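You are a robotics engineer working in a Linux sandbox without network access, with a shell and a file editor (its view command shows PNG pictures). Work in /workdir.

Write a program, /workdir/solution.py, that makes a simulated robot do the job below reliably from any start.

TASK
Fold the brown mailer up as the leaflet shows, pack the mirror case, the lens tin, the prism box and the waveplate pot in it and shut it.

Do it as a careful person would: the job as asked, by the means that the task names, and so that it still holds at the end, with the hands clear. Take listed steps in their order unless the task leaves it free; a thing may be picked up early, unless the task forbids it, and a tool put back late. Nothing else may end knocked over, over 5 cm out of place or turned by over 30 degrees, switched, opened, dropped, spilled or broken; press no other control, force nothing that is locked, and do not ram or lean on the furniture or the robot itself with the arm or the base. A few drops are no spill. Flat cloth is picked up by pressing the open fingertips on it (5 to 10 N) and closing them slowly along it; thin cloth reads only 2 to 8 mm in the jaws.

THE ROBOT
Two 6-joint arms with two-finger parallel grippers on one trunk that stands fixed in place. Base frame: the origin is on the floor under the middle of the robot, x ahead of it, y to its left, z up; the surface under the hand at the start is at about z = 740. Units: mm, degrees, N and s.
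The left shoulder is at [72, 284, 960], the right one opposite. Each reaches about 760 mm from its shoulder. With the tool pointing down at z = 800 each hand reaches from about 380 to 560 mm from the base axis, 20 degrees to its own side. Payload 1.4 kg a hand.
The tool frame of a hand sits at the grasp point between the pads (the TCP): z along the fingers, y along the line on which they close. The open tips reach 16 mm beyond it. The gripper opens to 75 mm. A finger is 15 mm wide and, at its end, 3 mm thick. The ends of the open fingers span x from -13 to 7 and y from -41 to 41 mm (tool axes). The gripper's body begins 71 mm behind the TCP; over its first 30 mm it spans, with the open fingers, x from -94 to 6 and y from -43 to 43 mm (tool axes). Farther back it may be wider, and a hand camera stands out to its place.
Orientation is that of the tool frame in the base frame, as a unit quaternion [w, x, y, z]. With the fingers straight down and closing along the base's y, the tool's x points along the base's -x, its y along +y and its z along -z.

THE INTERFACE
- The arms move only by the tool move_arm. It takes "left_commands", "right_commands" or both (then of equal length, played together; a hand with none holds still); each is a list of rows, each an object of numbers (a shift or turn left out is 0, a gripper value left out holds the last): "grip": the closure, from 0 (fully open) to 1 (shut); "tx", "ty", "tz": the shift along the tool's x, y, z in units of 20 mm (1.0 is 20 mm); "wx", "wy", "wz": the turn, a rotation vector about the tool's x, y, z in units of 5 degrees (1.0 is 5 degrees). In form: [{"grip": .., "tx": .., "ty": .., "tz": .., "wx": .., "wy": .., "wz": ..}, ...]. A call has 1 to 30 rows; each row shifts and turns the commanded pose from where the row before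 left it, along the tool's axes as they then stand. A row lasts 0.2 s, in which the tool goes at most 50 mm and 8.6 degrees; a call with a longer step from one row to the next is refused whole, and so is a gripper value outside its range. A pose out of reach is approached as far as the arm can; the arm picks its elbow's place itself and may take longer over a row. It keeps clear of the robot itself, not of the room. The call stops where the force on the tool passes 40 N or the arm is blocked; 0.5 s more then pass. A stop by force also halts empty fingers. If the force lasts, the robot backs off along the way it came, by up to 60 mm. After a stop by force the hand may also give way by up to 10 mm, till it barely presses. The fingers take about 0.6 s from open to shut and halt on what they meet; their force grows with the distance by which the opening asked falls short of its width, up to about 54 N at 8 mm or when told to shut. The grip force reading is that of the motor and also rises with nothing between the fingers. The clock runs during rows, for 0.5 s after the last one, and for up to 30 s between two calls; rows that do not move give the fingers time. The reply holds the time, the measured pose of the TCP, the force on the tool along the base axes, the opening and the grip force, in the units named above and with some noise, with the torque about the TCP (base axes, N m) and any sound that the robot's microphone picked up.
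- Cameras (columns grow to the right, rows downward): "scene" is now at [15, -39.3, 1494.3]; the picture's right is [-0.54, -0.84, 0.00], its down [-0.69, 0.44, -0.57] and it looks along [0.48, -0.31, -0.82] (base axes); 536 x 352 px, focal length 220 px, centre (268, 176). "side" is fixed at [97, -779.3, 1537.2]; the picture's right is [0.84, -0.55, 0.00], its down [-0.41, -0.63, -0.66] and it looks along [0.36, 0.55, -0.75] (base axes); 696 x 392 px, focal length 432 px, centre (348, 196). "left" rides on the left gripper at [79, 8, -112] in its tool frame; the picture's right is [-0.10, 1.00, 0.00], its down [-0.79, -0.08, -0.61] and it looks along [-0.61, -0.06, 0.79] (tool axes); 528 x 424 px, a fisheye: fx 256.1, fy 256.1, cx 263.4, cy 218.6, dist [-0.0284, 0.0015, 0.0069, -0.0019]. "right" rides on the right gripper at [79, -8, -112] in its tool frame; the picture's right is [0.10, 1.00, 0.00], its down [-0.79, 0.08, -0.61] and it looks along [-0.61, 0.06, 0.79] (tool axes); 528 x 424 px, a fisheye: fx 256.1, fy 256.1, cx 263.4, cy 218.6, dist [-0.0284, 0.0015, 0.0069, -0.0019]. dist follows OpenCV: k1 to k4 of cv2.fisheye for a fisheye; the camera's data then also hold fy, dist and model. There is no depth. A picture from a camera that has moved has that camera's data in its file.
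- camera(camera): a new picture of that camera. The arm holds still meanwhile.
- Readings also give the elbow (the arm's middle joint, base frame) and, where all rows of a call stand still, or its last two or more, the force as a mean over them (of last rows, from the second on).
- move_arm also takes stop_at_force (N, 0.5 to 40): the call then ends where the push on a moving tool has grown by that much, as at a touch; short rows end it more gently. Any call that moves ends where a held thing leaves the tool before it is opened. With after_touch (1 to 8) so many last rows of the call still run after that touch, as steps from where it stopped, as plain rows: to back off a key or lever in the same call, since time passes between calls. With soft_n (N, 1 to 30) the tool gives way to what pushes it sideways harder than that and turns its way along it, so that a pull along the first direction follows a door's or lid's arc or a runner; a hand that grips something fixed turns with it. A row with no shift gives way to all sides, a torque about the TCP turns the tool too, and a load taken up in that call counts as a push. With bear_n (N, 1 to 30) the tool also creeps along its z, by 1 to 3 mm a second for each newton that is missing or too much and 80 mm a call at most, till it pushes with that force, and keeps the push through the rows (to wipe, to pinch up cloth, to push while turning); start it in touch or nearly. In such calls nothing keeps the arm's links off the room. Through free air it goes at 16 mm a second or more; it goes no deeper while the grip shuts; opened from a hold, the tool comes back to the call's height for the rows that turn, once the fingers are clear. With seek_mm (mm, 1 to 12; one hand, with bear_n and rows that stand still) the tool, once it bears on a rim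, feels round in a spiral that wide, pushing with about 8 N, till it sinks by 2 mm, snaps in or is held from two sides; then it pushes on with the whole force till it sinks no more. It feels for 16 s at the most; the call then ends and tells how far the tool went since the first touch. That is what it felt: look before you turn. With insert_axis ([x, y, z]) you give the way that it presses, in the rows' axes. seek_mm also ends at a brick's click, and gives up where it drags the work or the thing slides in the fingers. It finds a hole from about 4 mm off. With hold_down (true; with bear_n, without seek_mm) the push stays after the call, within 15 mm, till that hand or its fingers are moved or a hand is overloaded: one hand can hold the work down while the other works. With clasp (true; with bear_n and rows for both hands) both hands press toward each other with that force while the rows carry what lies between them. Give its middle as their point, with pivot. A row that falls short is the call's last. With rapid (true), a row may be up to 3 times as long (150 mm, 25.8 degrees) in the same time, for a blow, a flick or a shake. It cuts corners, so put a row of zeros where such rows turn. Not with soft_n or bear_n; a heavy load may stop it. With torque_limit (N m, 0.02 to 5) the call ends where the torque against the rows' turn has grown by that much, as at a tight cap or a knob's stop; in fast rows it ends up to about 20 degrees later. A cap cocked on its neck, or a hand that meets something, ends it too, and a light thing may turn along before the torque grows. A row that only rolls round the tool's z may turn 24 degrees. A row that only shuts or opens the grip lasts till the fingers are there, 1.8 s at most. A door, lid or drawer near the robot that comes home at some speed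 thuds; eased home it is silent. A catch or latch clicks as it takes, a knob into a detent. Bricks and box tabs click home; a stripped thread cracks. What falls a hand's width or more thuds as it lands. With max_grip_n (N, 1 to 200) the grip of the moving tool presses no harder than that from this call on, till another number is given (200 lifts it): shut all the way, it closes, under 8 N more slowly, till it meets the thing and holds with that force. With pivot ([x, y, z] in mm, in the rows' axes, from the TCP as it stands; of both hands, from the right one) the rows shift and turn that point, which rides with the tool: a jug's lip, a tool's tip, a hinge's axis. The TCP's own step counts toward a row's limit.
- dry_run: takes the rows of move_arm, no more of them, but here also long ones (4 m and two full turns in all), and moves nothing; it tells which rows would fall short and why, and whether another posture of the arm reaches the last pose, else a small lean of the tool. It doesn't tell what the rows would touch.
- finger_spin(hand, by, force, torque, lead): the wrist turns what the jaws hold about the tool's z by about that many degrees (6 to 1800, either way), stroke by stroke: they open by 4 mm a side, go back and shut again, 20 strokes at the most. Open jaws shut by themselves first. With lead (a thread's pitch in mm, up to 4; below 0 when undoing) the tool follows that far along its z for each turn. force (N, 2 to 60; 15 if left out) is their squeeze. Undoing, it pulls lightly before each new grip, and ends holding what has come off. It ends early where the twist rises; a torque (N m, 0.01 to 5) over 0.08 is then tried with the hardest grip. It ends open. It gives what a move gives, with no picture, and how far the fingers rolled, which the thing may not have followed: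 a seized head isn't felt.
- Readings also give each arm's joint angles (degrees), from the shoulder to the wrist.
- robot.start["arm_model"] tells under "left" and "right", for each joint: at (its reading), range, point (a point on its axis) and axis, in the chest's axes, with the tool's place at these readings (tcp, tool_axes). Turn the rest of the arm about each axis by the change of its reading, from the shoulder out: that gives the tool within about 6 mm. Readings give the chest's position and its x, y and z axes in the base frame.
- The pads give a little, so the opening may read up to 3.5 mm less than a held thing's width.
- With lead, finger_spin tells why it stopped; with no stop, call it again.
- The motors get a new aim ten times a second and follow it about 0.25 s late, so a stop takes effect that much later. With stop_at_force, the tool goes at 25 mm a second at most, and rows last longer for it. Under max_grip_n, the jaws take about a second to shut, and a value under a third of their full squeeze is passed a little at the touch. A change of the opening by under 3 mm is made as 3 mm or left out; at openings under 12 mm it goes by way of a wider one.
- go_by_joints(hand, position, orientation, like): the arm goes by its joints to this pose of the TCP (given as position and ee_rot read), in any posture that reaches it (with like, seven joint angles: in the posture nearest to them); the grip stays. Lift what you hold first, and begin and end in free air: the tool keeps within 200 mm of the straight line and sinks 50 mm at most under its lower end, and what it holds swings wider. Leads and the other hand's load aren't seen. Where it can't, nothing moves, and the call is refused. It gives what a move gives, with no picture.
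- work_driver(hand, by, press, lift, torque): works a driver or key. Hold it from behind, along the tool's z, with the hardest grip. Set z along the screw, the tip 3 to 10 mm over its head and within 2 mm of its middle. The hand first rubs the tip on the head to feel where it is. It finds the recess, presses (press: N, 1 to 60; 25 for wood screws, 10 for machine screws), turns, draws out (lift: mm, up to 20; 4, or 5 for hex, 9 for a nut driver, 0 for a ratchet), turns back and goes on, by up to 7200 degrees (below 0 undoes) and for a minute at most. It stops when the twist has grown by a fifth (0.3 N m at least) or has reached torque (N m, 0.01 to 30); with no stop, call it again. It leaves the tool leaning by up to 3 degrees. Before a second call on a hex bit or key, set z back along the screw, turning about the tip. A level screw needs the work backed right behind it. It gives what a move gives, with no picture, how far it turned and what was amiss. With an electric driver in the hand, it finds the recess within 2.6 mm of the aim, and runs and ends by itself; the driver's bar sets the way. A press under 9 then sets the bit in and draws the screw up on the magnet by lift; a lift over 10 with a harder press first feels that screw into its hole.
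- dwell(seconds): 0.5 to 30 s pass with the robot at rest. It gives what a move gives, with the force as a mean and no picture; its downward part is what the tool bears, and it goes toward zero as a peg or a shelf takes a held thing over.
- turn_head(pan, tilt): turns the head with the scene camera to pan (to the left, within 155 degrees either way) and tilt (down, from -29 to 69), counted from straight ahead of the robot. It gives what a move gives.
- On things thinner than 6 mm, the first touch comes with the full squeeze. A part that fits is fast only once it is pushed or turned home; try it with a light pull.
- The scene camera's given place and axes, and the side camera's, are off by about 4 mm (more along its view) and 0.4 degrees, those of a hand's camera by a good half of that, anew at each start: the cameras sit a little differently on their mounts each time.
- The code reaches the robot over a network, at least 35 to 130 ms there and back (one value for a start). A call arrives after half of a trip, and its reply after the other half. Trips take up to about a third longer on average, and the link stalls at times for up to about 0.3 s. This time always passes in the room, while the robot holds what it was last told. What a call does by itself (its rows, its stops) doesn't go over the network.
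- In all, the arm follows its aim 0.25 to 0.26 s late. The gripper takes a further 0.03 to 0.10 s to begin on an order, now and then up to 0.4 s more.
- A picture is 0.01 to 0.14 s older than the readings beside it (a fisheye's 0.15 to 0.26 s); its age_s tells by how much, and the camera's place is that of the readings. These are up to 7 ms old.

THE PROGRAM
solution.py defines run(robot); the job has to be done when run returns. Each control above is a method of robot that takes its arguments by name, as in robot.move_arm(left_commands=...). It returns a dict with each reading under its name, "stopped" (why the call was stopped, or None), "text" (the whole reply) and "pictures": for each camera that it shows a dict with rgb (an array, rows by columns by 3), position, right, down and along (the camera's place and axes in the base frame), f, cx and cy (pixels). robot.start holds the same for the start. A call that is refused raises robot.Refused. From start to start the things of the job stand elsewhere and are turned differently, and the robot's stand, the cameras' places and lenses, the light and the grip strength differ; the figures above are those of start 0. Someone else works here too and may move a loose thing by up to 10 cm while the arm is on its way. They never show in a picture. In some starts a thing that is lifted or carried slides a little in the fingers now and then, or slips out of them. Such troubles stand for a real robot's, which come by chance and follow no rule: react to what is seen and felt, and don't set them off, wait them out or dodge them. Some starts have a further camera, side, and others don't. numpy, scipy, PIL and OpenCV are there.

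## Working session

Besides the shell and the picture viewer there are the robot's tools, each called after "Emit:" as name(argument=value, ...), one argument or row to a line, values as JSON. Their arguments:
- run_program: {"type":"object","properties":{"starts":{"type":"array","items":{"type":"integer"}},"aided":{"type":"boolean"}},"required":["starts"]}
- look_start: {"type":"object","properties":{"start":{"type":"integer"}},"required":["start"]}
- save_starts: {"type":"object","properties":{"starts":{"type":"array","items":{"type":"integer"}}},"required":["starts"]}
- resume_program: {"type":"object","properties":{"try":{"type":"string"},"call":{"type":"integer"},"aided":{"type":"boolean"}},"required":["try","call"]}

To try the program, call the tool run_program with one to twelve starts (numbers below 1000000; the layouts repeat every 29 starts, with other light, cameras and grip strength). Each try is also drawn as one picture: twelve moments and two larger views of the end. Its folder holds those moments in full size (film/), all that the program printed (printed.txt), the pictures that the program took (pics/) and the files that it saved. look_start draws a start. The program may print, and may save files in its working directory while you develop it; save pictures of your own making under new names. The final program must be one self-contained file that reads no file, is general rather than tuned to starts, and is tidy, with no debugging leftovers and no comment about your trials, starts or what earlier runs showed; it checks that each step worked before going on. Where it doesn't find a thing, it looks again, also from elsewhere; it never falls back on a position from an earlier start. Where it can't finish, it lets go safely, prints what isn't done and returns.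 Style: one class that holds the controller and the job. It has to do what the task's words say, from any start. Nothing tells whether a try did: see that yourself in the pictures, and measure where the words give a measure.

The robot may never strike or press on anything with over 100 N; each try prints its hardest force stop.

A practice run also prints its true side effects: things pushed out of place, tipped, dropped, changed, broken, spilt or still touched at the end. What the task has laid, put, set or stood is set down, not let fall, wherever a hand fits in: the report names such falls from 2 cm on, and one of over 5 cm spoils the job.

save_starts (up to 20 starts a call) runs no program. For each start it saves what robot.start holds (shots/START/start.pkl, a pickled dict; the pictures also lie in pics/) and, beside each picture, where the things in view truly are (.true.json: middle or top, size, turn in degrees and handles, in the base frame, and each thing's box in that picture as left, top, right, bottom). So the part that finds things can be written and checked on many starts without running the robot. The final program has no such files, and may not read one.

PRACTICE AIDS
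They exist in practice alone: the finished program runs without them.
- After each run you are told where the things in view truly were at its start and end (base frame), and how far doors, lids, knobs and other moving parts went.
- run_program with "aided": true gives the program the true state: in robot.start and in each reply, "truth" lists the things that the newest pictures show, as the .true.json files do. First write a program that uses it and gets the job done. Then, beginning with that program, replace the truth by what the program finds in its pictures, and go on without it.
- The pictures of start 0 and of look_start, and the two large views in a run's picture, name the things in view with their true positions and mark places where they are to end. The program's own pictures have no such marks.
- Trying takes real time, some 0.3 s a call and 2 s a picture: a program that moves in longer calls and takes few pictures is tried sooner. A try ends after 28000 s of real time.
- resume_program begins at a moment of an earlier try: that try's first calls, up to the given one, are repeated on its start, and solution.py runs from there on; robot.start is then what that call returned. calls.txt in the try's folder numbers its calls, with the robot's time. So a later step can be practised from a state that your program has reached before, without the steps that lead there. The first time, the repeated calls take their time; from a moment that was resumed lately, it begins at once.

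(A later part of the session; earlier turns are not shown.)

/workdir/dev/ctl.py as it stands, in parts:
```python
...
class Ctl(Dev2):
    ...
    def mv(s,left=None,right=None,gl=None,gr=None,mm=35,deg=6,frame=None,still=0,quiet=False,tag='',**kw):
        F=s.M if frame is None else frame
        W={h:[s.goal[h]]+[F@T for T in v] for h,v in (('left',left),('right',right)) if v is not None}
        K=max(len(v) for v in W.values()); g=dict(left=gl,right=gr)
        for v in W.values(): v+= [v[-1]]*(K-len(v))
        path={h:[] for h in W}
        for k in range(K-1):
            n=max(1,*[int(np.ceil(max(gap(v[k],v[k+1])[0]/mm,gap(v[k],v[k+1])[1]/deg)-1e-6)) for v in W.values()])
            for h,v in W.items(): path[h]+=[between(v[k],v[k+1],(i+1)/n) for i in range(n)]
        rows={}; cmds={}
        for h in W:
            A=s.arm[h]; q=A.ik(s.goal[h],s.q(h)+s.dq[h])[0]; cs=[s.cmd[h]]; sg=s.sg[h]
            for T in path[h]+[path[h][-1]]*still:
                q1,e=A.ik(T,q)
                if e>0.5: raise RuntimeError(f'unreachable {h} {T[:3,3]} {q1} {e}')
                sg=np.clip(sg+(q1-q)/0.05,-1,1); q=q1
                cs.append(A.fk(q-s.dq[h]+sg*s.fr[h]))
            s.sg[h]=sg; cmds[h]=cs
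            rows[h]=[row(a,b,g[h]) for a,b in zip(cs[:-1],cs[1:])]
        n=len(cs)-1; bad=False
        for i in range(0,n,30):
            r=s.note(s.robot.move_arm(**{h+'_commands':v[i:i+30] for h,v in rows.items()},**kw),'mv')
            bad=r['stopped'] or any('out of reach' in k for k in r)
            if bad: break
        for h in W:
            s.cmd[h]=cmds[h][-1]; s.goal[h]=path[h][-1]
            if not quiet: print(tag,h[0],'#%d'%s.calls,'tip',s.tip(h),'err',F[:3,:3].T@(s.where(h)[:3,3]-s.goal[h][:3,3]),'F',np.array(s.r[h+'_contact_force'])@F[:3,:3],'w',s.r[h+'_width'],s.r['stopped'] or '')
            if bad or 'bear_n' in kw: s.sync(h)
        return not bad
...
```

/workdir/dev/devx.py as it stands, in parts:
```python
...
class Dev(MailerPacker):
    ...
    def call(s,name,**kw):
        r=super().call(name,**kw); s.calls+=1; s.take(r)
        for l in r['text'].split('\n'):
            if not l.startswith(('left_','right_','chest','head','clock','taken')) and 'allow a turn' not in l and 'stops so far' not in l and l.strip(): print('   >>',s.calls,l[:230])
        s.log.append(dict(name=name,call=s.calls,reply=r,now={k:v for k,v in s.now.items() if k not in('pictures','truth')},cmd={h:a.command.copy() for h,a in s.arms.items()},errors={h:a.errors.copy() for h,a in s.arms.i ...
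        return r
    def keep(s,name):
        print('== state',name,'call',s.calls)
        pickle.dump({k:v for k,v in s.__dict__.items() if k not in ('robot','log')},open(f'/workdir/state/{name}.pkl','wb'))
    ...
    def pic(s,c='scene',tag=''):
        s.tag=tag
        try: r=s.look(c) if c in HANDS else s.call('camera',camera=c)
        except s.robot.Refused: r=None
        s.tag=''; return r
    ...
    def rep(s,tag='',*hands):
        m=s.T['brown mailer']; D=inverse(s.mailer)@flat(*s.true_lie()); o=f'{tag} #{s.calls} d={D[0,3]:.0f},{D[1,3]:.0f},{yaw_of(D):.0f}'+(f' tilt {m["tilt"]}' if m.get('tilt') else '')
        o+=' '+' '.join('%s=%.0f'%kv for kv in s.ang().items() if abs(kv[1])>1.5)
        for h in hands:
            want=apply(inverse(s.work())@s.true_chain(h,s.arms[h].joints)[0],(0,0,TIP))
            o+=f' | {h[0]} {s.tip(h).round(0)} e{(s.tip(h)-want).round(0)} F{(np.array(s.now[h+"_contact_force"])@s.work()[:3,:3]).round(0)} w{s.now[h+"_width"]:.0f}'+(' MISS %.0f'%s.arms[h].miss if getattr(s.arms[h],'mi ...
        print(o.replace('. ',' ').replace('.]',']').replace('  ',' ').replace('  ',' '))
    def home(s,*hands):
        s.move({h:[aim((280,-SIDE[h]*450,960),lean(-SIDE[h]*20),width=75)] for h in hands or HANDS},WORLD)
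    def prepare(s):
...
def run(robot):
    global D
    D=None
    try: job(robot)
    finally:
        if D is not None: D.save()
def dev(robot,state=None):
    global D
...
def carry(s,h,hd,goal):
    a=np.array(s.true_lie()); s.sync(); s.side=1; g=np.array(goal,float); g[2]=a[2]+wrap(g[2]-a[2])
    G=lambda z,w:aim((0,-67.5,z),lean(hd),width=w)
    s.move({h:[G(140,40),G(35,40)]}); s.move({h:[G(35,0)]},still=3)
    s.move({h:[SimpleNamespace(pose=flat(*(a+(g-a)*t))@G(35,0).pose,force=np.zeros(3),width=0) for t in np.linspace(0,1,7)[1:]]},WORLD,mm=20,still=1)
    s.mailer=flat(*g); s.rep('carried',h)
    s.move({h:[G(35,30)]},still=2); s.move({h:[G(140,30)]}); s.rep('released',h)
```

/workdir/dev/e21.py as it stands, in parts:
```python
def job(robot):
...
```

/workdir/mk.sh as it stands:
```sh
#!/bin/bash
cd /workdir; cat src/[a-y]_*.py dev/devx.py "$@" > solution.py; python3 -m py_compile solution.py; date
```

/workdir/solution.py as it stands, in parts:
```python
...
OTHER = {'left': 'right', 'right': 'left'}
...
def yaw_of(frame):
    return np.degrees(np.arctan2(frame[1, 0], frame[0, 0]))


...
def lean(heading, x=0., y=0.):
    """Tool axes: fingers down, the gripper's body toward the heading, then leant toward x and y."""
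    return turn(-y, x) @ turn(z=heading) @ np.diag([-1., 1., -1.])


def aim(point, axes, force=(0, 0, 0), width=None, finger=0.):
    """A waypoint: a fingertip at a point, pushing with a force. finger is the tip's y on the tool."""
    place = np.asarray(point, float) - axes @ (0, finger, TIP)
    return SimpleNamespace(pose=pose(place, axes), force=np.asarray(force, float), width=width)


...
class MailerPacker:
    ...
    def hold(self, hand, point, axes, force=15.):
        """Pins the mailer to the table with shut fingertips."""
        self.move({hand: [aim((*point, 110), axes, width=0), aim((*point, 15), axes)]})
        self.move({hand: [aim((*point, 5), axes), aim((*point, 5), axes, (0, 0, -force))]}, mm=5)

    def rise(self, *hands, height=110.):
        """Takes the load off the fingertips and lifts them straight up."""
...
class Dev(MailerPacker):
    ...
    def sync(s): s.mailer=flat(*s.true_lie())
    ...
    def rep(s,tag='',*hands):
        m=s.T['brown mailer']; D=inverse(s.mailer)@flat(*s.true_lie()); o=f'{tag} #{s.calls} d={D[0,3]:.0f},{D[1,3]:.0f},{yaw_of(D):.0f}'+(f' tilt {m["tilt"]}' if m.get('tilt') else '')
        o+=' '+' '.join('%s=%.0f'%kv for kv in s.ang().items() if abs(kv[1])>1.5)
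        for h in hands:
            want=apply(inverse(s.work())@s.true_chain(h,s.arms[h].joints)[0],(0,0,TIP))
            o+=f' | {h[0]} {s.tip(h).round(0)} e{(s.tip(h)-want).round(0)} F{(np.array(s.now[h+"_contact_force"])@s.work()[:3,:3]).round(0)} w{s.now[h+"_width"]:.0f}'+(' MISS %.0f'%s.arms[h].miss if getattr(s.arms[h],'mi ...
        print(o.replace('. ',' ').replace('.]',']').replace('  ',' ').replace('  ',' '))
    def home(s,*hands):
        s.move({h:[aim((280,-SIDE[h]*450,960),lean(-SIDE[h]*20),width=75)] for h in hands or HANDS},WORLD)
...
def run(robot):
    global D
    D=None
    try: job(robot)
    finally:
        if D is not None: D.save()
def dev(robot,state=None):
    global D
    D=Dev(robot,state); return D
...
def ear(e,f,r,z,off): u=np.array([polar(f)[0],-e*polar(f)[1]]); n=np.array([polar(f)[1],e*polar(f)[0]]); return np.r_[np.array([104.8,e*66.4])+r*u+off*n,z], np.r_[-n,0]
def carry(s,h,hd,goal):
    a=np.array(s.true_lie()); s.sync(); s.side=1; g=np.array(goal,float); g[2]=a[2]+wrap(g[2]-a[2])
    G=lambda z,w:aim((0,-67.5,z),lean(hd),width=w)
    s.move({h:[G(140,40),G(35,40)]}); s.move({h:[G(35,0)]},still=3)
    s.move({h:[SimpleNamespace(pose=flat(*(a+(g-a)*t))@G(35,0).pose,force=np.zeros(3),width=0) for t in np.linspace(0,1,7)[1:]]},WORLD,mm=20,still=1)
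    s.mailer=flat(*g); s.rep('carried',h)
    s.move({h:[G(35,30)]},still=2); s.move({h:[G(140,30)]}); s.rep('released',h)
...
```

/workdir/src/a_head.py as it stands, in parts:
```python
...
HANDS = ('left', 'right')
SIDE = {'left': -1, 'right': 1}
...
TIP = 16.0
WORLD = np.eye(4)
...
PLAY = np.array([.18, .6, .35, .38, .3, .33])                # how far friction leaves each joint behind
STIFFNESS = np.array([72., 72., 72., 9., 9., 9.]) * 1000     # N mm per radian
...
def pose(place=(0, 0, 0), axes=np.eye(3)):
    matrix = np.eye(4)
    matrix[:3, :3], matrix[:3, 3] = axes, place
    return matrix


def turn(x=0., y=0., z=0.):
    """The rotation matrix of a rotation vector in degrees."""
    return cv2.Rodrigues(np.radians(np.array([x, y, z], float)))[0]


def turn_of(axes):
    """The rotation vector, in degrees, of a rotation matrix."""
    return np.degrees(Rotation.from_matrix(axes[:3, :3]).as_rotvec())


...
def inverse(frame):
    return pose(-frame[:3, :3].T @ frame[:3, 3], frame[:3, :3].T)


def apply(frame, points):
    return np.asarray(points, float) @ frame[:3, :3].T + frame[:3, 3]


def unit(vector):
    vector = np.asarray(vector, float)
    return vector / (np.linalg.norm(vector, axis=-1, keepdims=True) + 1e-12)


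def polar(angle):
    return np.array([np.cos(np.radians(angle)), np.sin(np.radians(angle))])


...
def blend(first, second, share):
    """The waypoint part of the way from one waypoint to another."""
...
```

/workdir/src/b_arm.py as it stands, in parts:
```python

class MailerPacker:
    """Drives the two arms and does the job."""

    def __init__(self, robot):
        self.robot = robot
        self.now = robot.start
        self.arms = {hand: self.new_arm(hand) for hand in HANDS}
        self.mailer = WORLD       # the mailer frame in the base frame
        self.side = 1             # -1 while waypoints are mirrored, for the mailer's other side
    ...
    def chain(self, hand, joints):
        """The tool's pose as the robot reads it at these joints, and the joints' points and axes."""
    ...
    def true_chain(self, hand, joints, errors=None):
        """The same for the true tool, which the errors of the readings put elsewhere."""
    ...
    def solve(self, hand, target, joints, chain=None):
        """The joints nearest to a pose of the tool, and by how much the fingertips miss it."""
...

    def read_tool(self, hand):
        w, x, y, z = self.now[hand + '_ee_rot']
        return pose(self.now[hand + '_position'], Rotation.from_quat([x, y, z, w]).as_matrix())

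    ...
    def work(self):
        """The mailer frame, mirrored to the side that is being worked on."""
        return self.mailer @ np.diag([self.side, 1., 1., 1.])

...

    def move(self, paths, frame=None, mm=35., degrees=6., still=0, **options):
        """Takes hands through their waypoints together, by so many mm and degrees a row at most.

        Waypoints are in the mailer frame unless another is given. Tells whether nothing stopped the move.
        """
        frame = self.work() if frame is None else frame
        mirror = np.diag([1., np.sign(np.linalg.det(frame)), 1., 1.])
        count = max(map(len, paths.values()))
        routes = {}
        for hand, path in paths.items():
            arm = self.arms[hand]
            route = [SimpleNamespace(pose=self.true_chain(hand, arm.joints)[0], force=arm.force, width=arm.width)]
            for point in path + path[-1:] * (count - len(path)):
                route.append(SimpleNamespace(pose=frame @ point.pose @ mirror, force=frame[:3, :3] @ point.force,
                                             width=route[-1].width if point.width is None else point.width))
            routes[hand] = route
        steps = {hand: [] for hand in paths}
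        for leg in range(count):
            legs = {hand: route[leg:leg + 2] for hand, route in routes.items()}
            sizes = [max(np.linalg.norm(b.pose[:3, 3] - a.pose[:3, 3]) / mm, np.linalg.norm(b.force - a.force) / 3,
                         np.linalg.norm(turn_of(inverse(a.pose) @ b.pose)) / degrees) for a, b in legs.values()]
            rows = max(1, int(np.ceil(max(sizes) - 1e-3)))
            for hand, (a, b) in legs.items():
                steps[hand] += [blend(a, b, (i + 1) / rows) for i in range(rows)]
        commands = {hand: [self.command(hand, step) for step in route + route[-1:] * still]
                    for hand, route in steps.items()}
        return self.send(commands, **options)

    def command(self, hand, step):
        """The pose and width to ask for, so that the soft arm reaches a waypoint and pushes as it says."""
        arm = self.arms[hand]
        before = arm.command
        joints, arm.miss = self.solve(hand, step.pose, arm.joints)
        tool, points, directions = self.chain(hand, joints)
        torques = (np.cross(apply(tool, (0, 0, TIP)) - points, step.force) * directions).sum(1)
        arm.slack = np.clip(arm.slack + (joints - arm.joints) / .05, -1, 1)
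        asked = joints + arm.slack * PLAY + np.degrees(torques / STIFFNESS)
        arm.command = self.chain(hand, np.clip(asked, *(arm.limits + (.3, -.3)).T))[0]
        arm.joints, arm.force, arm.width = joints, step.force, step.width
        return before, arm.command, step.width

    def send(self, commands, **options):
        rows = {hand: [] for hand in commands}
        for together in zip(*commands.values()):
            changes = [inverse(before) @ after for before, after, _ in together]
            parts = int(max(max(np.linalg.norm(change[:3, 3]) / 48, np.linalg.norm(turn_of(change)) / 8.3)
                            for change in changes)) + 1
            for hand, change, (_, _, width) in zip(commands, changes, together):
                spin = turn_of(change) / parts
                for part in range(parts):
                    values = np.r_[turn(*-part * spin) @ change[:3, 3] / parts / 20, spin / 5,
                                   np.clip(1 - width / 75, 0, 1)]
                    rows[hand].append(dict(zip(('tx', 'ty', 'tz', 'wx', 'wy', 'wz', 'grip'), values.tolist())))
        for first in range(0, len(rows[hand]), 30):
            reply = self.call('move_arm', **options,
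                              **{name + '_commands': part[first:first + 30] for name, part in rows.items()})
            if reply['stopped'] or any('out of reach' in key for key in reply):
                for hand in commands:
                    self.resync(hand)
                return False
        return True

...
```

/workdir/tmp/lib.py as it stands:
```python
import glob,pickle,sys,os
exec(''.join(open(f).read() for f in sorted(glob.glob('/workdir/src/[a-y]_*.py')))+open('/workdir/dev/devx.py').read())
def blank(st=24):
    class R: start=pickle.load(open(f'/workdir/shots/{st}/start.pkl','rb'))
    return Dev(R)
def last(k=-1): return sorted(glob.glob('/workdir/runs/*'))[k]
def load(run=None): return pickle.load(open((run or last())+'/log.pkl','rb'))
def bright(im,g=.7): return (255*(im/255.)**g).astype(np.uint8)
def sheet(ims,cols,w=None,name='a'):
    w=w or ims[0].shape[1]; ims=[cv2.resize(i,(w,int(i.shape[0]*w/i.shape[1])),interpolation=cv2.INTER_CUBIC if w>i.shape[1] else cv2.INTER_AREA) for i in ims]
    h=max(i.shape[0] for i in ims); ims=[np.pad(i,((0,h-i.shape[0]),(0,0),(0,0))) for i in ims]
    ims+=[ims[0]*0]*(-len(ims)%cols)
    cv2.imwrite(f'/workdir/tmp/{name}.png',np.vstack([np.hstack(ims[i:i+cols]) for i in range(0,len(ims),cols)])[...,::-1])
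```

View /workdir/start0/pics/000_side.png

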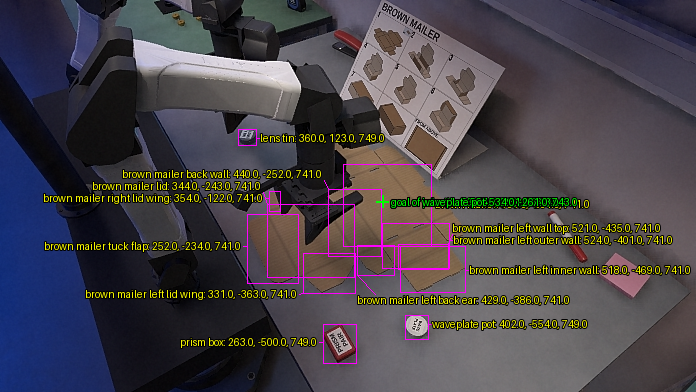

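```bash
cd /workdir && python3 -c "
import json
d=json.load(open('shots/24/pics/000_scene.true.json'))
for t in d['things']: print(t)
"; grep -v "hardest press" runs/032_start24/printed.txt | cut -c1-220 | head -70; python3 - <<'E'
exec(open('/workdir/tmp/lib.py').read())
ims=[cv2.imread(f)[...,::-1] for f in ['runs/031_start24/pics/133_side.png','runs/032_start24/pics/151_scene.png','runs/032_start24/pics/206_side.png','runs/032_start24/pics/207_scene.png']]
sheet([bright(i) for i in ims],2,696)
E
```

```text
{'name': 'brown mailer', 'centre': [378.0, -29.0, 741.0], 'size': [216.0, 133.0, 3.0], 'yaw': -79.0, 'tilt': 0, 'foot_top_z': [740.0, 743.0], 'box': [217, 161, 295, 216]}
{'name': 'mirror case', 'centre': [577.0, 299.0, 749.0], 'size': [52.0, 52.0, 18.0], 'yaw': -42.0, 'tilt': 0, 'foot_top_z': [740.0, 758.0], 'box': [139, 135, 157, 155]}
{'name': 'brown mailer inside', 'top': [382.0, -28.0, 743.0], 'size': [172.0, 106.0], 'yaw': -79.0}
{'name': 'lens tin', 'centre': [486.0, 336.0, 749.0], 'size': [48.0, 48.0, 18.0], 'yaw': 67.0, 'tilt': 0, 'foot_top_z': [740.0, 758.0], 'box': [128, 162, 146, 177]}
{'name': 'prism box', 'centre': [292.0, -280.0, 749.0], 'size': [58.0, 40.0, 18.0], 'yaw': 128.0, 'tilt': 0, 'foot_top_z': [740.0, 758.0], 'box': [330, 188, 353, 210]}
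{'name': 'waveplate pot', 'centre': [483.0, -475.0, 749.0], 'size': [42.0, 42.0, 18.0], 'yaw': -160.0, 'tilt': 0, 'foot_top_z': [740.0, 758.0], 'box': [374, 134, 389, 147]}
{'name': 'brown mailer left outer wall', 'centre': [351.0, 108.0, 741.0], 'moves': 'turns', 'axis': [0.98, 0.19, 0.0], 'pivot': [357.0, 77.0, 741.0], 'now': 0.0, 'shut_open': [90.0, 0.0], 'box': [196, 178, 227, 223]}
{'name': 'brown mailer left wall top', 'centre': [345.0, 143.0, 741.0], 'moves': 'turns', 'axis': [0.98, 0.19, 0.0], 'pivot': [345.0, 139.0, 741.0], 'now': 0.0, 'shut_open': [90.0, 0.0], 'box': [195, 185, 206, 223]}
{'name': 'brown mailer right front ear', 'centre': [308.0, -180.0, 741.0], 'handles': [[317.0, -203.0, 741.0]], 'moves': 'turns', 'axis': [-0.98, -0.19, 0.0], 'pivot': [301.0, -151.0, 741.0], 'now': -0.0, 'shut_open': [90.0, 0.0], 'box': [295, 189, 319, 212]}
{'name': 'brown mailer left front ear', 'centre': [257.0, 85.0, 741.0], 'handles': [[257.0, 110.0, 741.0]], 'moves': 'turns', 'axis': [0.98, 0.19, 0.0], 'pivot': [261.0, 55.0, 741.0], 'now': -0.0, 'shut_open': [90.0, 0.0], 'box': [208, 217, 234, 238]}
{'name': 'brown mailer left inner wall', 'centre': [338.0, 176.0, 741.0], 'handles': [[334.0, 199.0, 741.0]], 'moves': 'turns', 'axis': [0.98, 0.19, 0.0], 'pivot': [344.0, 146.0, 741.0], 'now': 0.0, 'shut_open': [90.0, 0.0], 'box': [175, 185, 204, 228]}
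{'name': 'brown mailer front wall', 'centre': [282.0, -48.0, 741.0], 'moves': 'turns', 'axis': [-0.19, 0.98, 0.0], 'pivot': [313.0, -42.0, 741.0], 'now': 0.0, 'shut_open': [90.0, 0.0], 'box': [228, 194, 303, 236]}
{'name': 'brown mailer right outer wall', 'centre': [404.0, -167.0, 741.0], 'moves': 'turns', 'axis': [-0.98, -0.19, 0.0], 'pivot': [398.0, -135.0, 741.0], 'now': 0.0, 'shut_open': [90.0, 0.0], 'box': [282, 153, 315, 194]}
{'name': 'brown mailer right wall top', 'centre': [411.0, -201.0, 741.0], 'moves': 'turns', 'axis': [-0.98, -0.19, 0.0], 'pivot': [410.0, -197.0, 741.0], 'now': 0.0, 'shut_open': [90.0, 0.0], 'box': [299, 154, 316, 187]}
{'name': 'brown mailer left back ear', 'centre': [447.0, 122.0, 741.0], 'handles': [[439.0, 145.0, 741.0]], 'moves': 'turns', 'axis': [0.98, 0.19, 0.0], 'pivot': [455.0, 93.0, 741.0], 'now': 0.0, 'shut_open': [90.0, 0.0], 'box': [195, 165, 217, 182]}
{'name': 'brown mailer right inner wall', 'centre': [417.0, -235.0, 741.0], 'handles': [[422.0, -257.0, 741.0]], 'moves': 'turns', 'axis': [-0.98, -0.19, 0.0], 'pivot': [412.0, -204.0, 741.0], 'now': 0.0, 'shut_open': [90.0, 0.0], 'box': [301, 151, 333, 186]}
carried #105 d=1,1,1 FW=90 BW=76 LFE=-14 RFE=-14 | r [ 1 -65 39] e[1 2 4] F[1 1 3] w2
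released #107 d=1,1,1 FW=88 BW=76 LFE=-14 RFE=-14 | r [ 3 -69 140] e[ 3 -1 0] F[-0 2 -1] w30
   >> 109 the right forearm leant on something, up to 78 N
   >> 109 stopped in row 7 (right hand): the arm was blocked (forearm on something outside); the commanded pose is now the measured one
   >> 110 the right forearm leant on something, up to 44 N
   >> 110 stopped in row 13 (right hand): the arm was blocked (forearm on something outside); the commanded pose is now the measured one
   >> 111 the right forearm leant on something, up to 45 N
   >> 111 stopped in row 8 (right hand): the arm was blocked (forearm on something outside); the commanded pose is now the measured one
carried #111 d=31,10,40 FW=91 BW=74 LFE=-14 RFE=-14 | r [ 71 -17 82] e[0 0 0] F[ 0 -1 3] w6 MISS 150
   >> 112 the right forearm leant on something, up to 17 N
   >> 112 stopped in row 4 (right hand): the arm was blocked (hand on something outside); the commanded pose is now the measured one
   >> 113 the right forearm leant on something, up to 19 N
released #113 d=-25,44,43 FW=101 BW=71 LFE=-14 RFE=-12 | r [-7 -8 90] e[-0 2 -3] F[-2 -4 2] w28 MISS 155
   >> 114 the right forearm leant on something, up to 4 N
== state y24 call 115
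hold #119 d=0,0,0 FW=88 BW=71 LFE=-14 RFE=-10 | l [-66 -9 8] e[ 2 -4 3] F[ 1 1 20] w0
start #120 d=0,0,0 FW=88 BW=71 LFE=-14 RFE=-10 | r [105 13 42] e[ 5 13 -24] F[-6 -3 -0] w0 MISS 146
back 0 #121 d=0,0,0 FW=88 BW=71 LFE=-14 RFE=-10 | r [126 1 38] e[ 12 16 -26] F[-6 -4 -1] w0 MISS 131
back 30 #122 d=0,0,0 FW=88 BW=71 LFE=-14 RFE=-10 | r [122 -13 21] e[ 6 14 -39] F[-14 -14 3] w0 MISS 114
back 60 #123 d=0,0,0 FW=88 BW=71 LFE=-14 RFE=-10 | r [118 -13 20] e[ 8 19 -35] F[-20 -25 3] w0 MISS 91
back 90 #124 d=0,0,0 FW=88 BW=71 LFE=-14 RFE=-10 | r [100 -14 17] e[ 5 21 -35] F[-18 -24 1] w0 MISS 78
back 125 #125 d=0,0,0 FW=88 BW=71 LFE=-14 RFE=-10 | r [71 20 15] e[-15 -5 -11] F[ 2 4 -1] w0
back 152 #126 d=0,0,0 FW=88 BW=71 LFE=-14 RFE=-10 | r [64 46 29] e[-4 7 3] F[ 1 2 -1] w0
dwelt #127 d=0,0,0 FW=88 BW=71 LFE=-14 RFE=-10 | r [63 44 28] e[-5 5 2] F[ 1 2 -0] w0
off #128 d=0,0,0 FW=88 BW=71 LFE=-14 RFE=-10 | r [179 -36 47] e[-19 -23 -42] F[-4 -5 -3] w0 MISS 17
start #129 d=0,0,0 FW=87 BW=71 LFE=-14 RFE=-11 | r [ 131 -102 21] e[-4 -2 -5] F[1 1 0] w0
front 0 #130 d=0,0,0 FW=81 BW=71 LFE=-14 RFE=-15 | r [148 -63 25] e[-1 9 -1] F[-1 -3 1] w0
front 45 #131 d=0,0,0 FW=81 BW=71 LFE=-14 RFE=-15 | r [134 -35 26] e[-8 4 -0] F[-3 -5 0] w0
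front 90 #132 d=0,0,0 FW=81 BW=71 LFE=-14 RFE=-15 | r [103 -17 35] e[-10 6 9] F[-1 -2 2] w0 MISS 9
front 125 #133 d=-1,3,2 FW=81 BW=71 LFE=-14 RFE=-15 | r [102 3 35] e[17 30 9] F[ 1 -3 4] w0 MISS 11
front 152 #134 d=-1,3,2 FW=81 BW=71 LFE=-14 RFE=-15 | r [ 90 -21 7] e[ 22 20 -19] F[ -7 -27 9] w0 MISS 8
dwelt #135 d=-1,3,2 FW=81 BW=71 LFE=-14 RFE=-15 | r [ 87 -25 2] e[ 20 15 -24] F[ -9 -33 9] w0 MISS 8
off #136 d=-1,3,2 FW=81 BW=71 LFE=-14 RFE=-15 | r [183 -55 70] e[-15 -22 -48] F[ -9 -13 -5] w0 MISS 17
hold #142 d=-1,3,2 FW=81 BW=71 LFE=-14 RFE=-15 | r [-67 8 7] e[ 1 13 2] F[ 0 2 20] w0
start #143 d=-1,3,2 FW=81 BW=71 LFE=-14 RFE=-15 | l [135 96 30] e[-1 -3 4] F[ 3 -1 2] w0
dwelt #150 d=-1,4,2 FW=81 BW=72 LFE=-14 RFE=-15 LBE=143 | l [79 46 23] e[ 9 3 -3] F[ 3 -1 0] w0 MISS 27
off #151 d=-1,4,2 FW=81 BW=72 LFE=-14 RFE=-15 LBE=143 | l [199 -11 94] e[-1 -2 4] F[-0 -0 -1] w0 MISS 5
start #152 d=1,1,3 FW=58 BW=72 LFE=-8 RFE=-7 LBE=143 | l [ 136 -120 43] e[ 0 -25 17] F[ 4 -4 10] w0 MISS 34
dwelt #158 d=23,-5,5 tilt 2 FW=126 BW=72 LFE=13 RFE=-10 LBE=85 LO=-8 LT=6 RO=2 | l [110 -69 43] e[ 41 -32 17] F[12 1 14] w0 MISS 19
off #159 d=19,8,-1 FW=88 BW=72 LFE=2 RFE=-10 LBE=85 LO=-8 | l [201 -35 123] e[ 1 -5 3] F[ 0 -0 -1] w0
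== state z24 call 164
```

View /workdir/tmp/a.png

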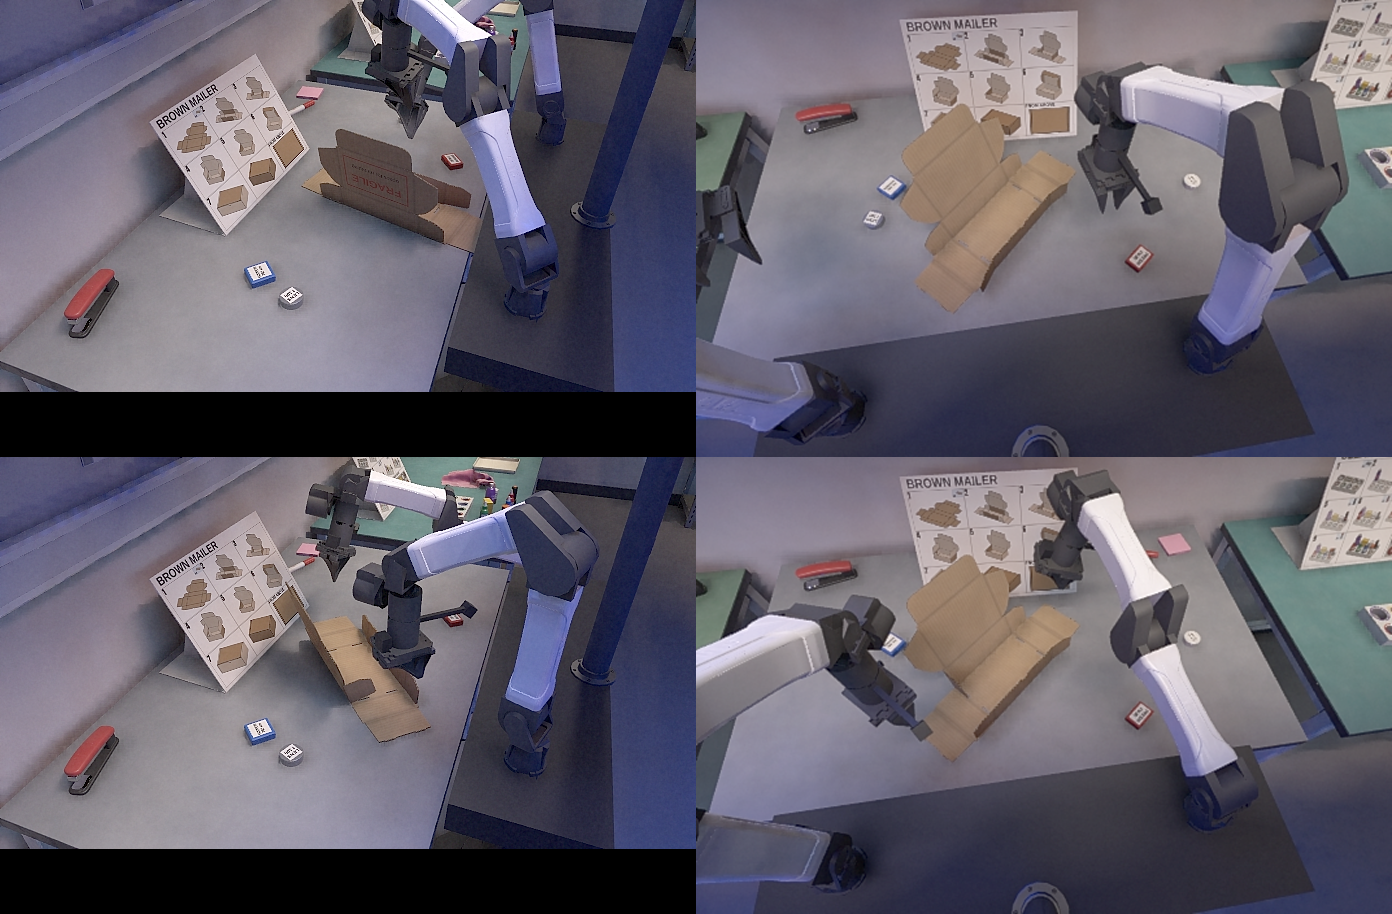

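```bash
cd /workdir && python3 - <<'E'
import re
p='src/b_arm.py'; s=open(p).read()
s=s.replace('''    def read_tool(self, hand):''','''    def posture(self, hand, target):
        """Solves for a pose of the tool from the arm's usual posture, wherever the arm is now."""
        away = apply(target, (-44, 0, -190))[:2] - self.arms[hand].points[0][:2]
        bearing = np.degrees(np.arctan2(away[1], away[0]))
        pitch = np.degrees(np.arctan2(target[:2, 2] @ unit(away), -target[2, 2]))
        rest = turn(z=-bearing) @ turn(*pitch * polar(bearing + 90)) @ target[:3, :3]
        roll = np.clip(np.degrees(np.arctan2(rest[1, 0], -rest[0, 0])), -115, 115)
        return self.solve(hand, target, np.array([SIDE[hand] * bearing, 25, 95, 55, 90, SIDE[hand] * roll]))

    def read_tool(self, hand):''')
old=s[s.index('    def move(self'):s.index('    def command(self')]
new='''    def move(self, paths, frame=None, mm=35., degrees=6., still=0, swing=False, **options):
        """Takes hands through their waypoints together, by so many mm and degrees a row at most.

        Waypoints are in the mailer frame unless another is given. The fingertips go in straight
        lines, or with swing the joints do. Tells whether nothing stopped the move.
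        """
        frame = self.work() if frame is None else frame
        mirror = np.diag([1., np.sign(np.linalg.det(frame)), 1., 1.])
        count = max(map(len, paths.values()))
        routes = {}
        for hand, path in paths.items():
            arm = self.arms[hand]
            route = [SimpleNamespace(pose=self.true_chain(hand, arm.joints)[0], force=arm.force, width=arm.width)]
            for point in path + path[-1:] * (count - len(path)):
                route.append(SimpleNamespace(pose=frame @ point.pose @ mirror, force=frame[:3, :3] @ point.force,
                                             width=route[-1].width if point.width is None else point.width))
            routes[hand] = route
        steps = {hand: [] for hand in paths}
        joints = {hand: self.arms[hand].joints for hand in paths}
        for leg in range(count):
            legs = {hand: route[leg:leg + 2] for hand, route in routes.items()}
            ends = {hand: self.posture(hand, b.pose)[0] for hand, (a, b) in legs.items() if swing}
            sizes = [max(np.linalg.norm(b.pose[:3, 3] - a.pose[:3, 3]) / mm, np.linalg.norm(b.force - a.force) / 3,
                         np.linalg.norm(turn_of(inverse(a.pose) @ b.pose)) / degrees) for a, b in legs.values()]
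            sizes += [np.abs(ends[hand] - joints[hand]).max() / degrees for hand in ends]
            rows = max(1, int(np.ceil(max(sizes) - 1e-3)))
            for hand, (a, b) in legs.items():
                first = joints[hand]
                for share in np.arange(1, rows + 1) / rows:
                    step = blend(a, b, share)
                    if swing:
                        joints[hand] = first + share * (ends[hand] - first)
                    if not swing or share == 1:
                        joints[hand], miss = self.solve(hand, step.pose, joints[hand])
                        if miss > 6:
                            raise Trouble(f'the {hand} hand cannot reach {step.pose[:3, 3].round()}')
                    steps[hand].append((joints[hand], step.force, step.width))
        commands = {hand: [self.command(hand, *step) for step in route + route[-1:] * still]
                    for hand, route in steps.items()}
        return self.send(commands, **options)

'''
s=s.replace(old,new)
old=s[s.index('    def command(self'):s.index('    def send(self')]
new='''    def command(self, hand, joints, force, width):
        """The pose to ask for, so that the soft arm reaches these joints and pushes with this force."""
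        arm = self.arms[hand]
        before = arm.command
        tool, points, directions = self.chain(hand, joints)
        torques = (np.cross(apply(tool, (0, 0, TIP)) - points, force) * directions).sum(1)
        arm.slack = np.clip(arm.slack + (joints - arm.joints) / .05, -1, 1)
        asked = joints + arm.slack * PLAY + np.degrees(torques / STIFFNESS)
        arm.command = self.chain(hand, np.clip(asked, *(arm.limits + (.3, -.3)).T))[0]
        arm.joints, arm.force, arm.width = joints, force, width
        return before, arm.command, width

'''
s=s.replace(old,new)
s=s.replace('class MailerPacker:','Trouble = RuntimeError\n\n\nclass MailerPacker:') if False else s
s=s.replace('raise Trouble','raise RuntimeError')
open(p,'w').write(s)
p='dev/devx.py'; s=open(p).read()
s=s.replace("and 'stops so far' not in l and l.strip()","and 'stops so far' not in l and 'hardest press' not in l and l.strip()")
s=s.replace("+(' MISS %.0f'%s.arms[h].miss if getattr(s.arms[h],'miss',0)>1 else '')","")
s=s.replace("    def keep(s,name):","""    def send(s,commands,**kw):
        ok=super().send(commands,**kw)
        if not ok and not kw and not getattr(s,'lenient',0): raise RuntimeError('stopped')
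        return ok
    def keep(s,name):""")
s=s.replace("""    try: job(robot)
    finally:""","""    try: job(robot)
    except RuntimeError as e:
        import traceback; print('ABORT',e,[f.lineno for f in traceback.extract_tb(e.__traceback__)],traceback.extract_tb(e.__traceback__)[1].line[:150]); D.pic('side')
    finally:""")
s=s.replace("s.move({h:[G(140,40),G(35,40)]}); s.move","s.move({h:[G(140,40)]},swing=True); s.move({h:[G(35,40)]}); s.move")
s=s.replace("for h in hands or HANDS},WORLD)","for h in hands or HANDS},WORLD,swing=True)")
open(p,'w').write(s)
E
cat > tmp/t.py <<'E'
exec(open('/workdir/tmp/lib.py').read())
s=blank(24); r=np.random.default_rng(0); bad=0;n=0
for h in HANDS:
    lim=s.arms[h].limits
    for i in range(4000):
        q=np.array([r.uniform(-60,90),r.uniform(-20,90),r.uniform(30,140),r.uniform(-80,86),r.uniform(25,155),r.uniform(-115,115)])
        T=s.true_chain(h,q)[0]
        if T[2,2]>-.45 or T[2,3]<740 or T[2,3]>1100: continue
        n+=1; q2,m=s.posture(h,T)
        if m>1 or np.abs(q2-q).max()>2: bad+=1; print(h,q.round(),q2.round(),round(m,1)) if bad<8 else 0
print(n,bad)
E
python3 tmp/t.py; grep -n "hardest press" runs/032_start24/printed.txt | head -3
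```

```text
1883 0
6:   >> 110 hardest press of base, trunk or arm so far: 43 N
9:   >> 111 hardest press of base, trunk or arm so far: 45 N
13:   >> 112 hardest press of base, trunk or arm so far: 45 N
```

```bash
cd /workdir && cat > dev/e21.py <<'E'
def job(robot):
    s=dev(robot,'x24'); s.home('left'); s.pic()
    carry(s,'right',0,(395,-30,-52)); carry(s,'right',180,(390,0,-90)); s.side=1
    s.move({'right':[aim((230,-20,160),lean(60))]},swing=True); s.pic(); s.keep('y24'); s.sync()
    for s.side,h in ((1,'right'),(-1,'left')):
        o=OTHER[h]; S='R' if s.side>0 else 'L'
        s.move({h:[aim((230,0,150),lean(60))]},swing=True)
        s.move({o:[aim((-200,-10,160),lean(0,-10,0)),aim((-85,-5,110),lean(0,-20,0))]},swing=True)
        s.hold(o,(-68,-5),lean(0,-20,0),17); s.rep('hold',o)
        def E(e,f,hd,lx,ly,off,F=1.5,z=26): p,n=ear(e,f,45,z,off); return aim(p,lean(hd,lx,ly),F*n,0)
        s.move({h:[aim((215,60,90),lean(50,36,5),width=0),aim((200,110,50),lean(50,36,5)),E(1,-38,54,36,6,7,0)]}); s.rep('start',h)
        for v in ((0,51,38,0,7),(30,49,37,0,8),(60,36,37,-10,9),(90,35,35,-15,9),(125,20,24,-20,8),(152,16,22,-26,7)):
            s.move({h:[E(1,*v)]},mm=12)
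            if s.side>0: s.rep('back %d'%v[0],h)
        s.call('dwell',seconds=10); s.rep('dwelt',h)
        s.move({h:[E(1,*v) for v in ((125,20,24,-20,8,.7),(95,35,35,-15,9,0),(70,36,37,-10,9,0))]+[aim((200,-10,90),lean(35,25,-10))]},mm=20); s.rep('off',h)
        s.move({h:[aim((150,-105,90),lean(30,5,-14)),E(-1,-38,30,5,-14,8,0)]}); s.rep('start',h)
        for v in ((0,36,3,-15,6),(45,35,14,-14,7),(90,35,20,0,9),(125,30,20,7,8),(152,27,20,9,7)):
            s.move({h:[E(-1,*v)]},mm=12)
            if s.side>0: s.rep('front %d'%v[0],h)
        s.call('dwell',seconds=10); s.rep('dwelt',h)
        s.move({h:[E(-1,*v) for v in ((125,30,20,7,8,.7),(95,35,20,0,9,0),(70,35,18,-5,9,0))]+[aim((200,-30,120),lean(45,10,0))]},mm=20); s.rep('off',h)
        s.rise(o,height=130); s.pic('side')
    s.side=1; s.move({'left':[aim((-230,0,150),lean(90))],'right':[aim((230,0,150),lean(90))]},swing=True); s.pic('side'); s.pic(); s.keep('z24')
E
./mk.sh dev/e21.py
cat > tmp/dry.py <<'E'
"""runs solution.py's job offline on a perfect robot; checks reach only"""
import sys,pickle,re
src=open('/workdir/solution.py').read(); exec(src)
class Fake:
    Refused=ValueError
    def __init__(f): f.start=pickle.load(open('/workdir/shots/24/start.pkl','rb')); f.start={k:v for k,v in f.start.items() if k not in('truth',) and not k.startswith('left_position')}
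def call(s,name,**kw):
    s.calls+=1
    for h,a in s.arms.items():
        T=s.chain(h,a.joints)[0]; x,y,z,w=Rotation.from_matrix(T[:3,:3]).as_quat()
        s.now={**s.now,h+'_position':T[:3,3],h+'_ee_rot':[w,x,y,z],h+'_joint angles':np.insert(a.joints,2,0)}
    return {'stopped':None}
Dev.call=call; Dev.pic=lambda s,*a,**k:None; Dev.keep=lambda s,n:None; Dev.save=lambda s:None; Dev.sync=lambda s:None
Dev.true_lie=lambda s:[s.mailer[0,3],s.mailer[1,3],yaw_of(s.mailer)]
class Big(dict):
    def __missing__(d,k): return 999
Dev.ang=lambda s:Big()
Dev.rep=lambda s,tag='',*h:print(tag,[s.arms[k].joints.round().astype(int).tolist() for k in h]) if '-v' in sys.argv else None
run(Fake()); print('dry done',D.calls)
E
python3 tmp/dry.py -v
```

```text
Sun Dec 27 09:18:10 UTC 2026
carried [[33, 31, 111, 35, 89, 86]]
released [[33, 21, 100, 56, 89, 86]]
carried [[53, 43, 89, 45, 89, -36]]
released [[53, 36, 76, 65, 89, -36]]
hold [[33, 38, 107, 24, 73, -54]]
start [[5, 63, 67, 51, 53, 41]]
back 0 [[3, 52, 90, 34, 51, 43]]
back 30 [[3, 47, 98, 29, 52, 46]]
back 60 [[5, 38, 120, 5, 53, 65]]
back 90 [[9, 33, 129, -8, 57, 72]]
back 125 [[19, 29, 133, -13, 73, 94]]
back 152 [[23, 30, 134, -20, 79, 101]]
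dwelt [[23, 30, 134, -20, 79, 101]]
off [[-1, 17, 126, 24, 64, 57]]
start [[29, 8, 151, 3, 91, 90]]
front 0 [[25, 12, 145, 5, 92, 79]]
front 45 [[17, 18, 140, 1, 80, 74]]
front 90 [[16, 31, 120, 20, 70, 73]]
front 125 [[19, 36, 112, 29, 68, 80]]
front 152 [[22, 36, 113, 29, 67, 86]]
dwelt [[22, 36, 113, 29, 67, 86]]
off [[7, 16, 113, 47, 79, 53]]
hold [[34, 36, 110, 20, 72, -54]]
start [[5, 65, 64, 55, 53, 41]]
dwelt [[23, 32, 131, -16, 80, 101]]
off [[-2, 19, 123, 28, 65, 57]]
start [[28, 10, 148, 7, 92, 89]]
dwelt [[22, 38, 110, 33, 68, 86]]
off [[7, 18, 110, 51, 80, 53]]
dry done 159
```

Emit:
resume_program(
  try="runs/031_start24",
  call=100,
  aided=true,
)

```text
start 24: the program ran to its end; ended at 378 s after 65 calls; force stops 0; side effects: none; picture: runs/033_start24/film.png
truly, at the start (base frame, mm): brown mailer middle [378.0, -29.0, 741.0], turned -79.0 degrees; mirror case middle [577.0, 299.0, 749.0], turned -42.0 degrees; brown mailer inside top [382.0, -28.0, 743.0], turned -79.0 degrees; lens tin middle [486.0, 336.0, 749.0], turned 67.0 degrees; prism box middle [292.0, -280.0, 749.0], turned 128.0 degrees; waveplate pot middle [483.0, -475.0, 749.0], turned -160.0 degrees; brown mailer left outer wall middle [351.0, 108.0, 741.0], turned to 0.0 degrees (shut 90.0, open 0.0); brown mailer left wall top middle [345.0, 143.0, 741.0], turned to 0.0 degrees (shut 90.0, open 0.0); brown mailer right front ear middle [308.0, -180.0, 741.0], turned to -0.0 degrees (shut 90.0, open 0.0); brown mailer left front ear middle [257.0, 85.0, 741.0], turned to -0.0 degrees (shut 90.0, open 0.0); brown mailer left inner wall middle [338.0, 176.0, 741.0], turned to 0.0 degrees (shut 90.0, open 0.0); brown mailer front wall middle [282.0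, -48.0, 741.0], turned to 0.0 degrees (shut 90.0, open 0.0); brown mailer right outer wall middle [404.0, -167.0, 741.0], turned to 0.0 degrees (shut 90.0, open 0.0); brown mailer right wall top middle [411.0, -201.0, 741.0], turned to 0.0 degrees (shut 90.0, open 0.0); brown mailer left back ear middle [447.0, 122.0, 741.0], turned to 0.0 degrees (shut 90.0, open 0.0); brown mailer right inner wall middle [417.0, -235.0, 741.0], turned to 0.0 degrees (shut 90.0, open 0.0)
truly, at the end (base frame, mm): brown mailer middle [391.0, 1.0, 741.0], turned -90.0 degrees; mirror case middle [577.0, 299.0, 749.0], turned -42.0 degrees; brown mailer inside top [395.0, 1.0, 743.0], turned -90.0 degrees; lens tin middle [486.0, 336.0, 749.0], turned 67.0 degrees; prism box middle [292.0, -280.0, 749.0], turned 128.0 degrees; waveplate pot middle [483.0, -475.0, 749.0], turned -160.0 degrees; brown mailer right lid wing middle [503.0, -119.0, 863.0], turned to 0.2 degrees (shut 90.0, open 0.0); brown mailer right inner wall middle [391.0, -208.0, 742.0], turned to 0.1 degrees (shut 90.0, open 0.0); brown mailer left lid wing middle [503.0, 122.0, 863.0], turned to 0.1 degrees (shut 90.0, open 0.0); brown mailer left inner wall middle [391.0, 210.0, 742.0], turned to -0.3 degrees (shut 90.0, open 0.0); brown mailer right wall top middle [391.0, -174.0, 742.0], turned to 0.0 degrees (shut 90.0, open 0.0); brown mailer left wall top middle [391.0, 176.0, 742.0], turned to -0.2 degrees (shut 90.0, open 0.0); brown mailer right back ear middle [440.0, -104.0, 780.0], turned to 88.7 degrees (shut 90.0, open 0.0); brown mailer right front ear middle [348.0, -102.0, 777.0], turned to 92.5 degrees (shut 90.0, open 0.0); brown mailer right outer wall middle [391.0, -139.0, 742.0], turned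 to 0.0 degrees (shut 90.0, open 0.0); brown mailer left back ear middle [440.0, 108.0, 780.0], turned to 87.5 degrees (shut 90.0, open 0.0)
truly, parts that move: brown mailer left outer wall turns from 90 (shut) to 0 (open) degrees: 0 at the start, 0 to 0.4 on the way, 0.3 at the end; brown mailer left wall top turns from 90 (shut) to 0 (open) degrees: 0 at the start, -0.2 to 0 on the way, -0.2 at the end; brown mailer right front ear turns from 90 (shut) to 0 (open) degrees: -0 at the start, -14.4 to 155.2 on the way, 92.5 at the end; brown mailer left front ear turns from 90 (shut) to 0 (open) degrees: -0 at the start, -14.4 to 153 on the way, 91.2 at the end; brown mailer left inner wall turns from 90 (shut) to 0 (open) degrees: 0 at the start, -0.3 to 0 on the way, -0.3 at the end; brown mailer front wall turns from 90 (shut) to 0 (open) degrees: 0 at the start, 0 to 92.9 on the way, 79 at the end; brown mailer right outer wall turns from 90 (shut) to 0 (open) degrees: 0 at the start, 0 to 0 on the way, 0 at the end; brown mailer right wall top turns from 90 (shut) to 0 (open) degrees: 0 at the start, -0.1 to 0 on the way, 0 at the end
| r [ 2 -68 140] e[ 2 -1 0] F[ 1 -0 0] w30
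== state y24 call 116
hold #120 d=0,0,0 FW=88 BW=73 LFE=-14 RFE=-14 | l [-69 -3 8] e[-1 2 3] F[ 0 -0 18] w0
start #121 d=0,0,0 FW=88 BW=73 LFE=-14 RFE=-14 | r [137 100 26] e[ 1 0 -0] F[-0 2 0] w0
back 0 #122 d=0,0,0 FW=88 BW=73 LFE=-14 RFE=-14 RBE=13 | r [149 69 23] e[-1 -4 -3] F[ 1 3 -2] w0
back 30 #123 d=0,0,0 FW=88 BW=73 LFE=-14 RFE=-14 RBE=37 | r [147 51 24] e[-1 0 -2] F[ 1 3 -2] w0
back 60 #124 d=0,0,0 FW=88 BW=73 LFE=-14 RFE=-14 RBE=71 | r [132 28 24] e[-3 -4 -2] F[ 1 2 -1] w0
back 90 #125 d=0,0,0 FW=88 BW=73 LFE=-14 RFE=-14 RBE=96 | r [110 20 27] e[-4 -1 1] F[-0 2 -1] w0
back 125 #126 d=0,0,0 FW=88 BW=73 LFE=-14 RFE=-14 RBE=127 | r [82 30 30] e[-3 5 4] F[ 1 1 -0] w0
back 152 #127 d=0,0,0 FW=88 BW=69 LFE=-14 RFE=-14 RBE=149 | r [65 48 34] e[-3 9 8] F[-0 -1 1] w0
dwelt #128 d=0,0,0 FW=88 BW=69 LFE=-14 RFE=-14 RBE=149 | r [65 47 33] e[-3 8 7] F[ 1 -1 1] w0
off #129 d=0,0,0 FW=88 BW=69 LFE=-14 RFE=-14 RBE=149 | r [199 -10 91] e[-1 0 1] F[ 0 1 -0] w0
start #130 d=0,0,0 FW=88 BW=69 LFE=-14 RFE=-14 RBE=149 | r [ 134 -100 28] e[-2 0 2] F[-1 0 2] w0
front 0 #131 d=0,0,0 FW=89 BW=69 LFE=-14 RFE=15 RBE=149 | r [148 -65 30] e[-2 8 4] F[ 1 -1 -1] w0
front 45 #132 d=0,0,0 FW=93 BW=69 LFE=-14 RFE=41 RBE=89 | r [140 -43 28] e[-2 -3 2] F[ 1 -3 0] w0
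front 90 #133 d=0,0,0 FW=91 BW=69 LFE=-14 RFE=93 RBE=89 | r [113 -26 26] e[-0 -4 0] F[ 0 -1 1] w0
front 125 #134 d=0,0,0 FW=82 BW=69 LFE=-14 RFE=128 RBE=89 | r [ 83 -28 28] e[-2 -3 2] F[1 1 1] w0
front 152 #135 d=0,0,0 FW=80 BW=69 LFE=-14 RFE=155 RBE=89 | r [ 68 -46 26] e[-0 -6 -0] F[ 1 1 -1] w0
dwelt #136 d=0,0,0 FW=79 BW=69 LFE=-14 RFE=155 RBE=89 | r [ 68 -46 26] e[-1 -7 0] F[ 1 1 -1] w0
off #137 d=0,0,0 FW=79 BW=69 LFE=-14 RFE=93 RBE=89 | r [199 -30 122] e[-1 -0 2] F[ 0 0 -2] w0
hold #143 d=0,0,0 FW=79 BW=69 LFE=-14 RFE=93 RBE=89 | r [-65 -4 8] e[3 1 3] F[ 2 2 18] w0
start #144 d=0,0,0 FW=79 BW=69 LFE=-14 RFE=93 RBE=89 | l [136 101 30] e[0 1 4] F[ 0 -1 1] w0
dwelt #151 d=0,0,0 FW=79 BW=69 LFE=-14 RFE=93 LBE=147 RBE=89 | l [67 46 32] e[-2 6 6] F[1 0 0] w0
off #152 d=0,0,0 FW=79 BW=69 LFE=-14 RFE=93 LBE=147 RBE=89 | l [201 -12 91] e[ 1 -2 1] F[-0 2 -0] w0
start #153 d=0,0,0 FW=79 BW=69 LFE=-14 RFE=93 LBE=147 RBE=89 | l [ 137 -101 28] e[ 2 -1 2] F[0 0 2] w0
dwelt #159 d=0,0,0 FW=79 BW=69 LFE=153 RFE=93 LBE=88 RBE=89 | l [ 71 -47 27] e[ 2 -8 1] F[ 0 2 -0] w0
off #160 d=0,0,0 FW=79 BW=69 LFE=91 RFE=92 LBE=88 RBE=89 | l [201 -33 121] e[ 1 -3 1] F[-0 -2 -1] w0
== state z24 call 165
```

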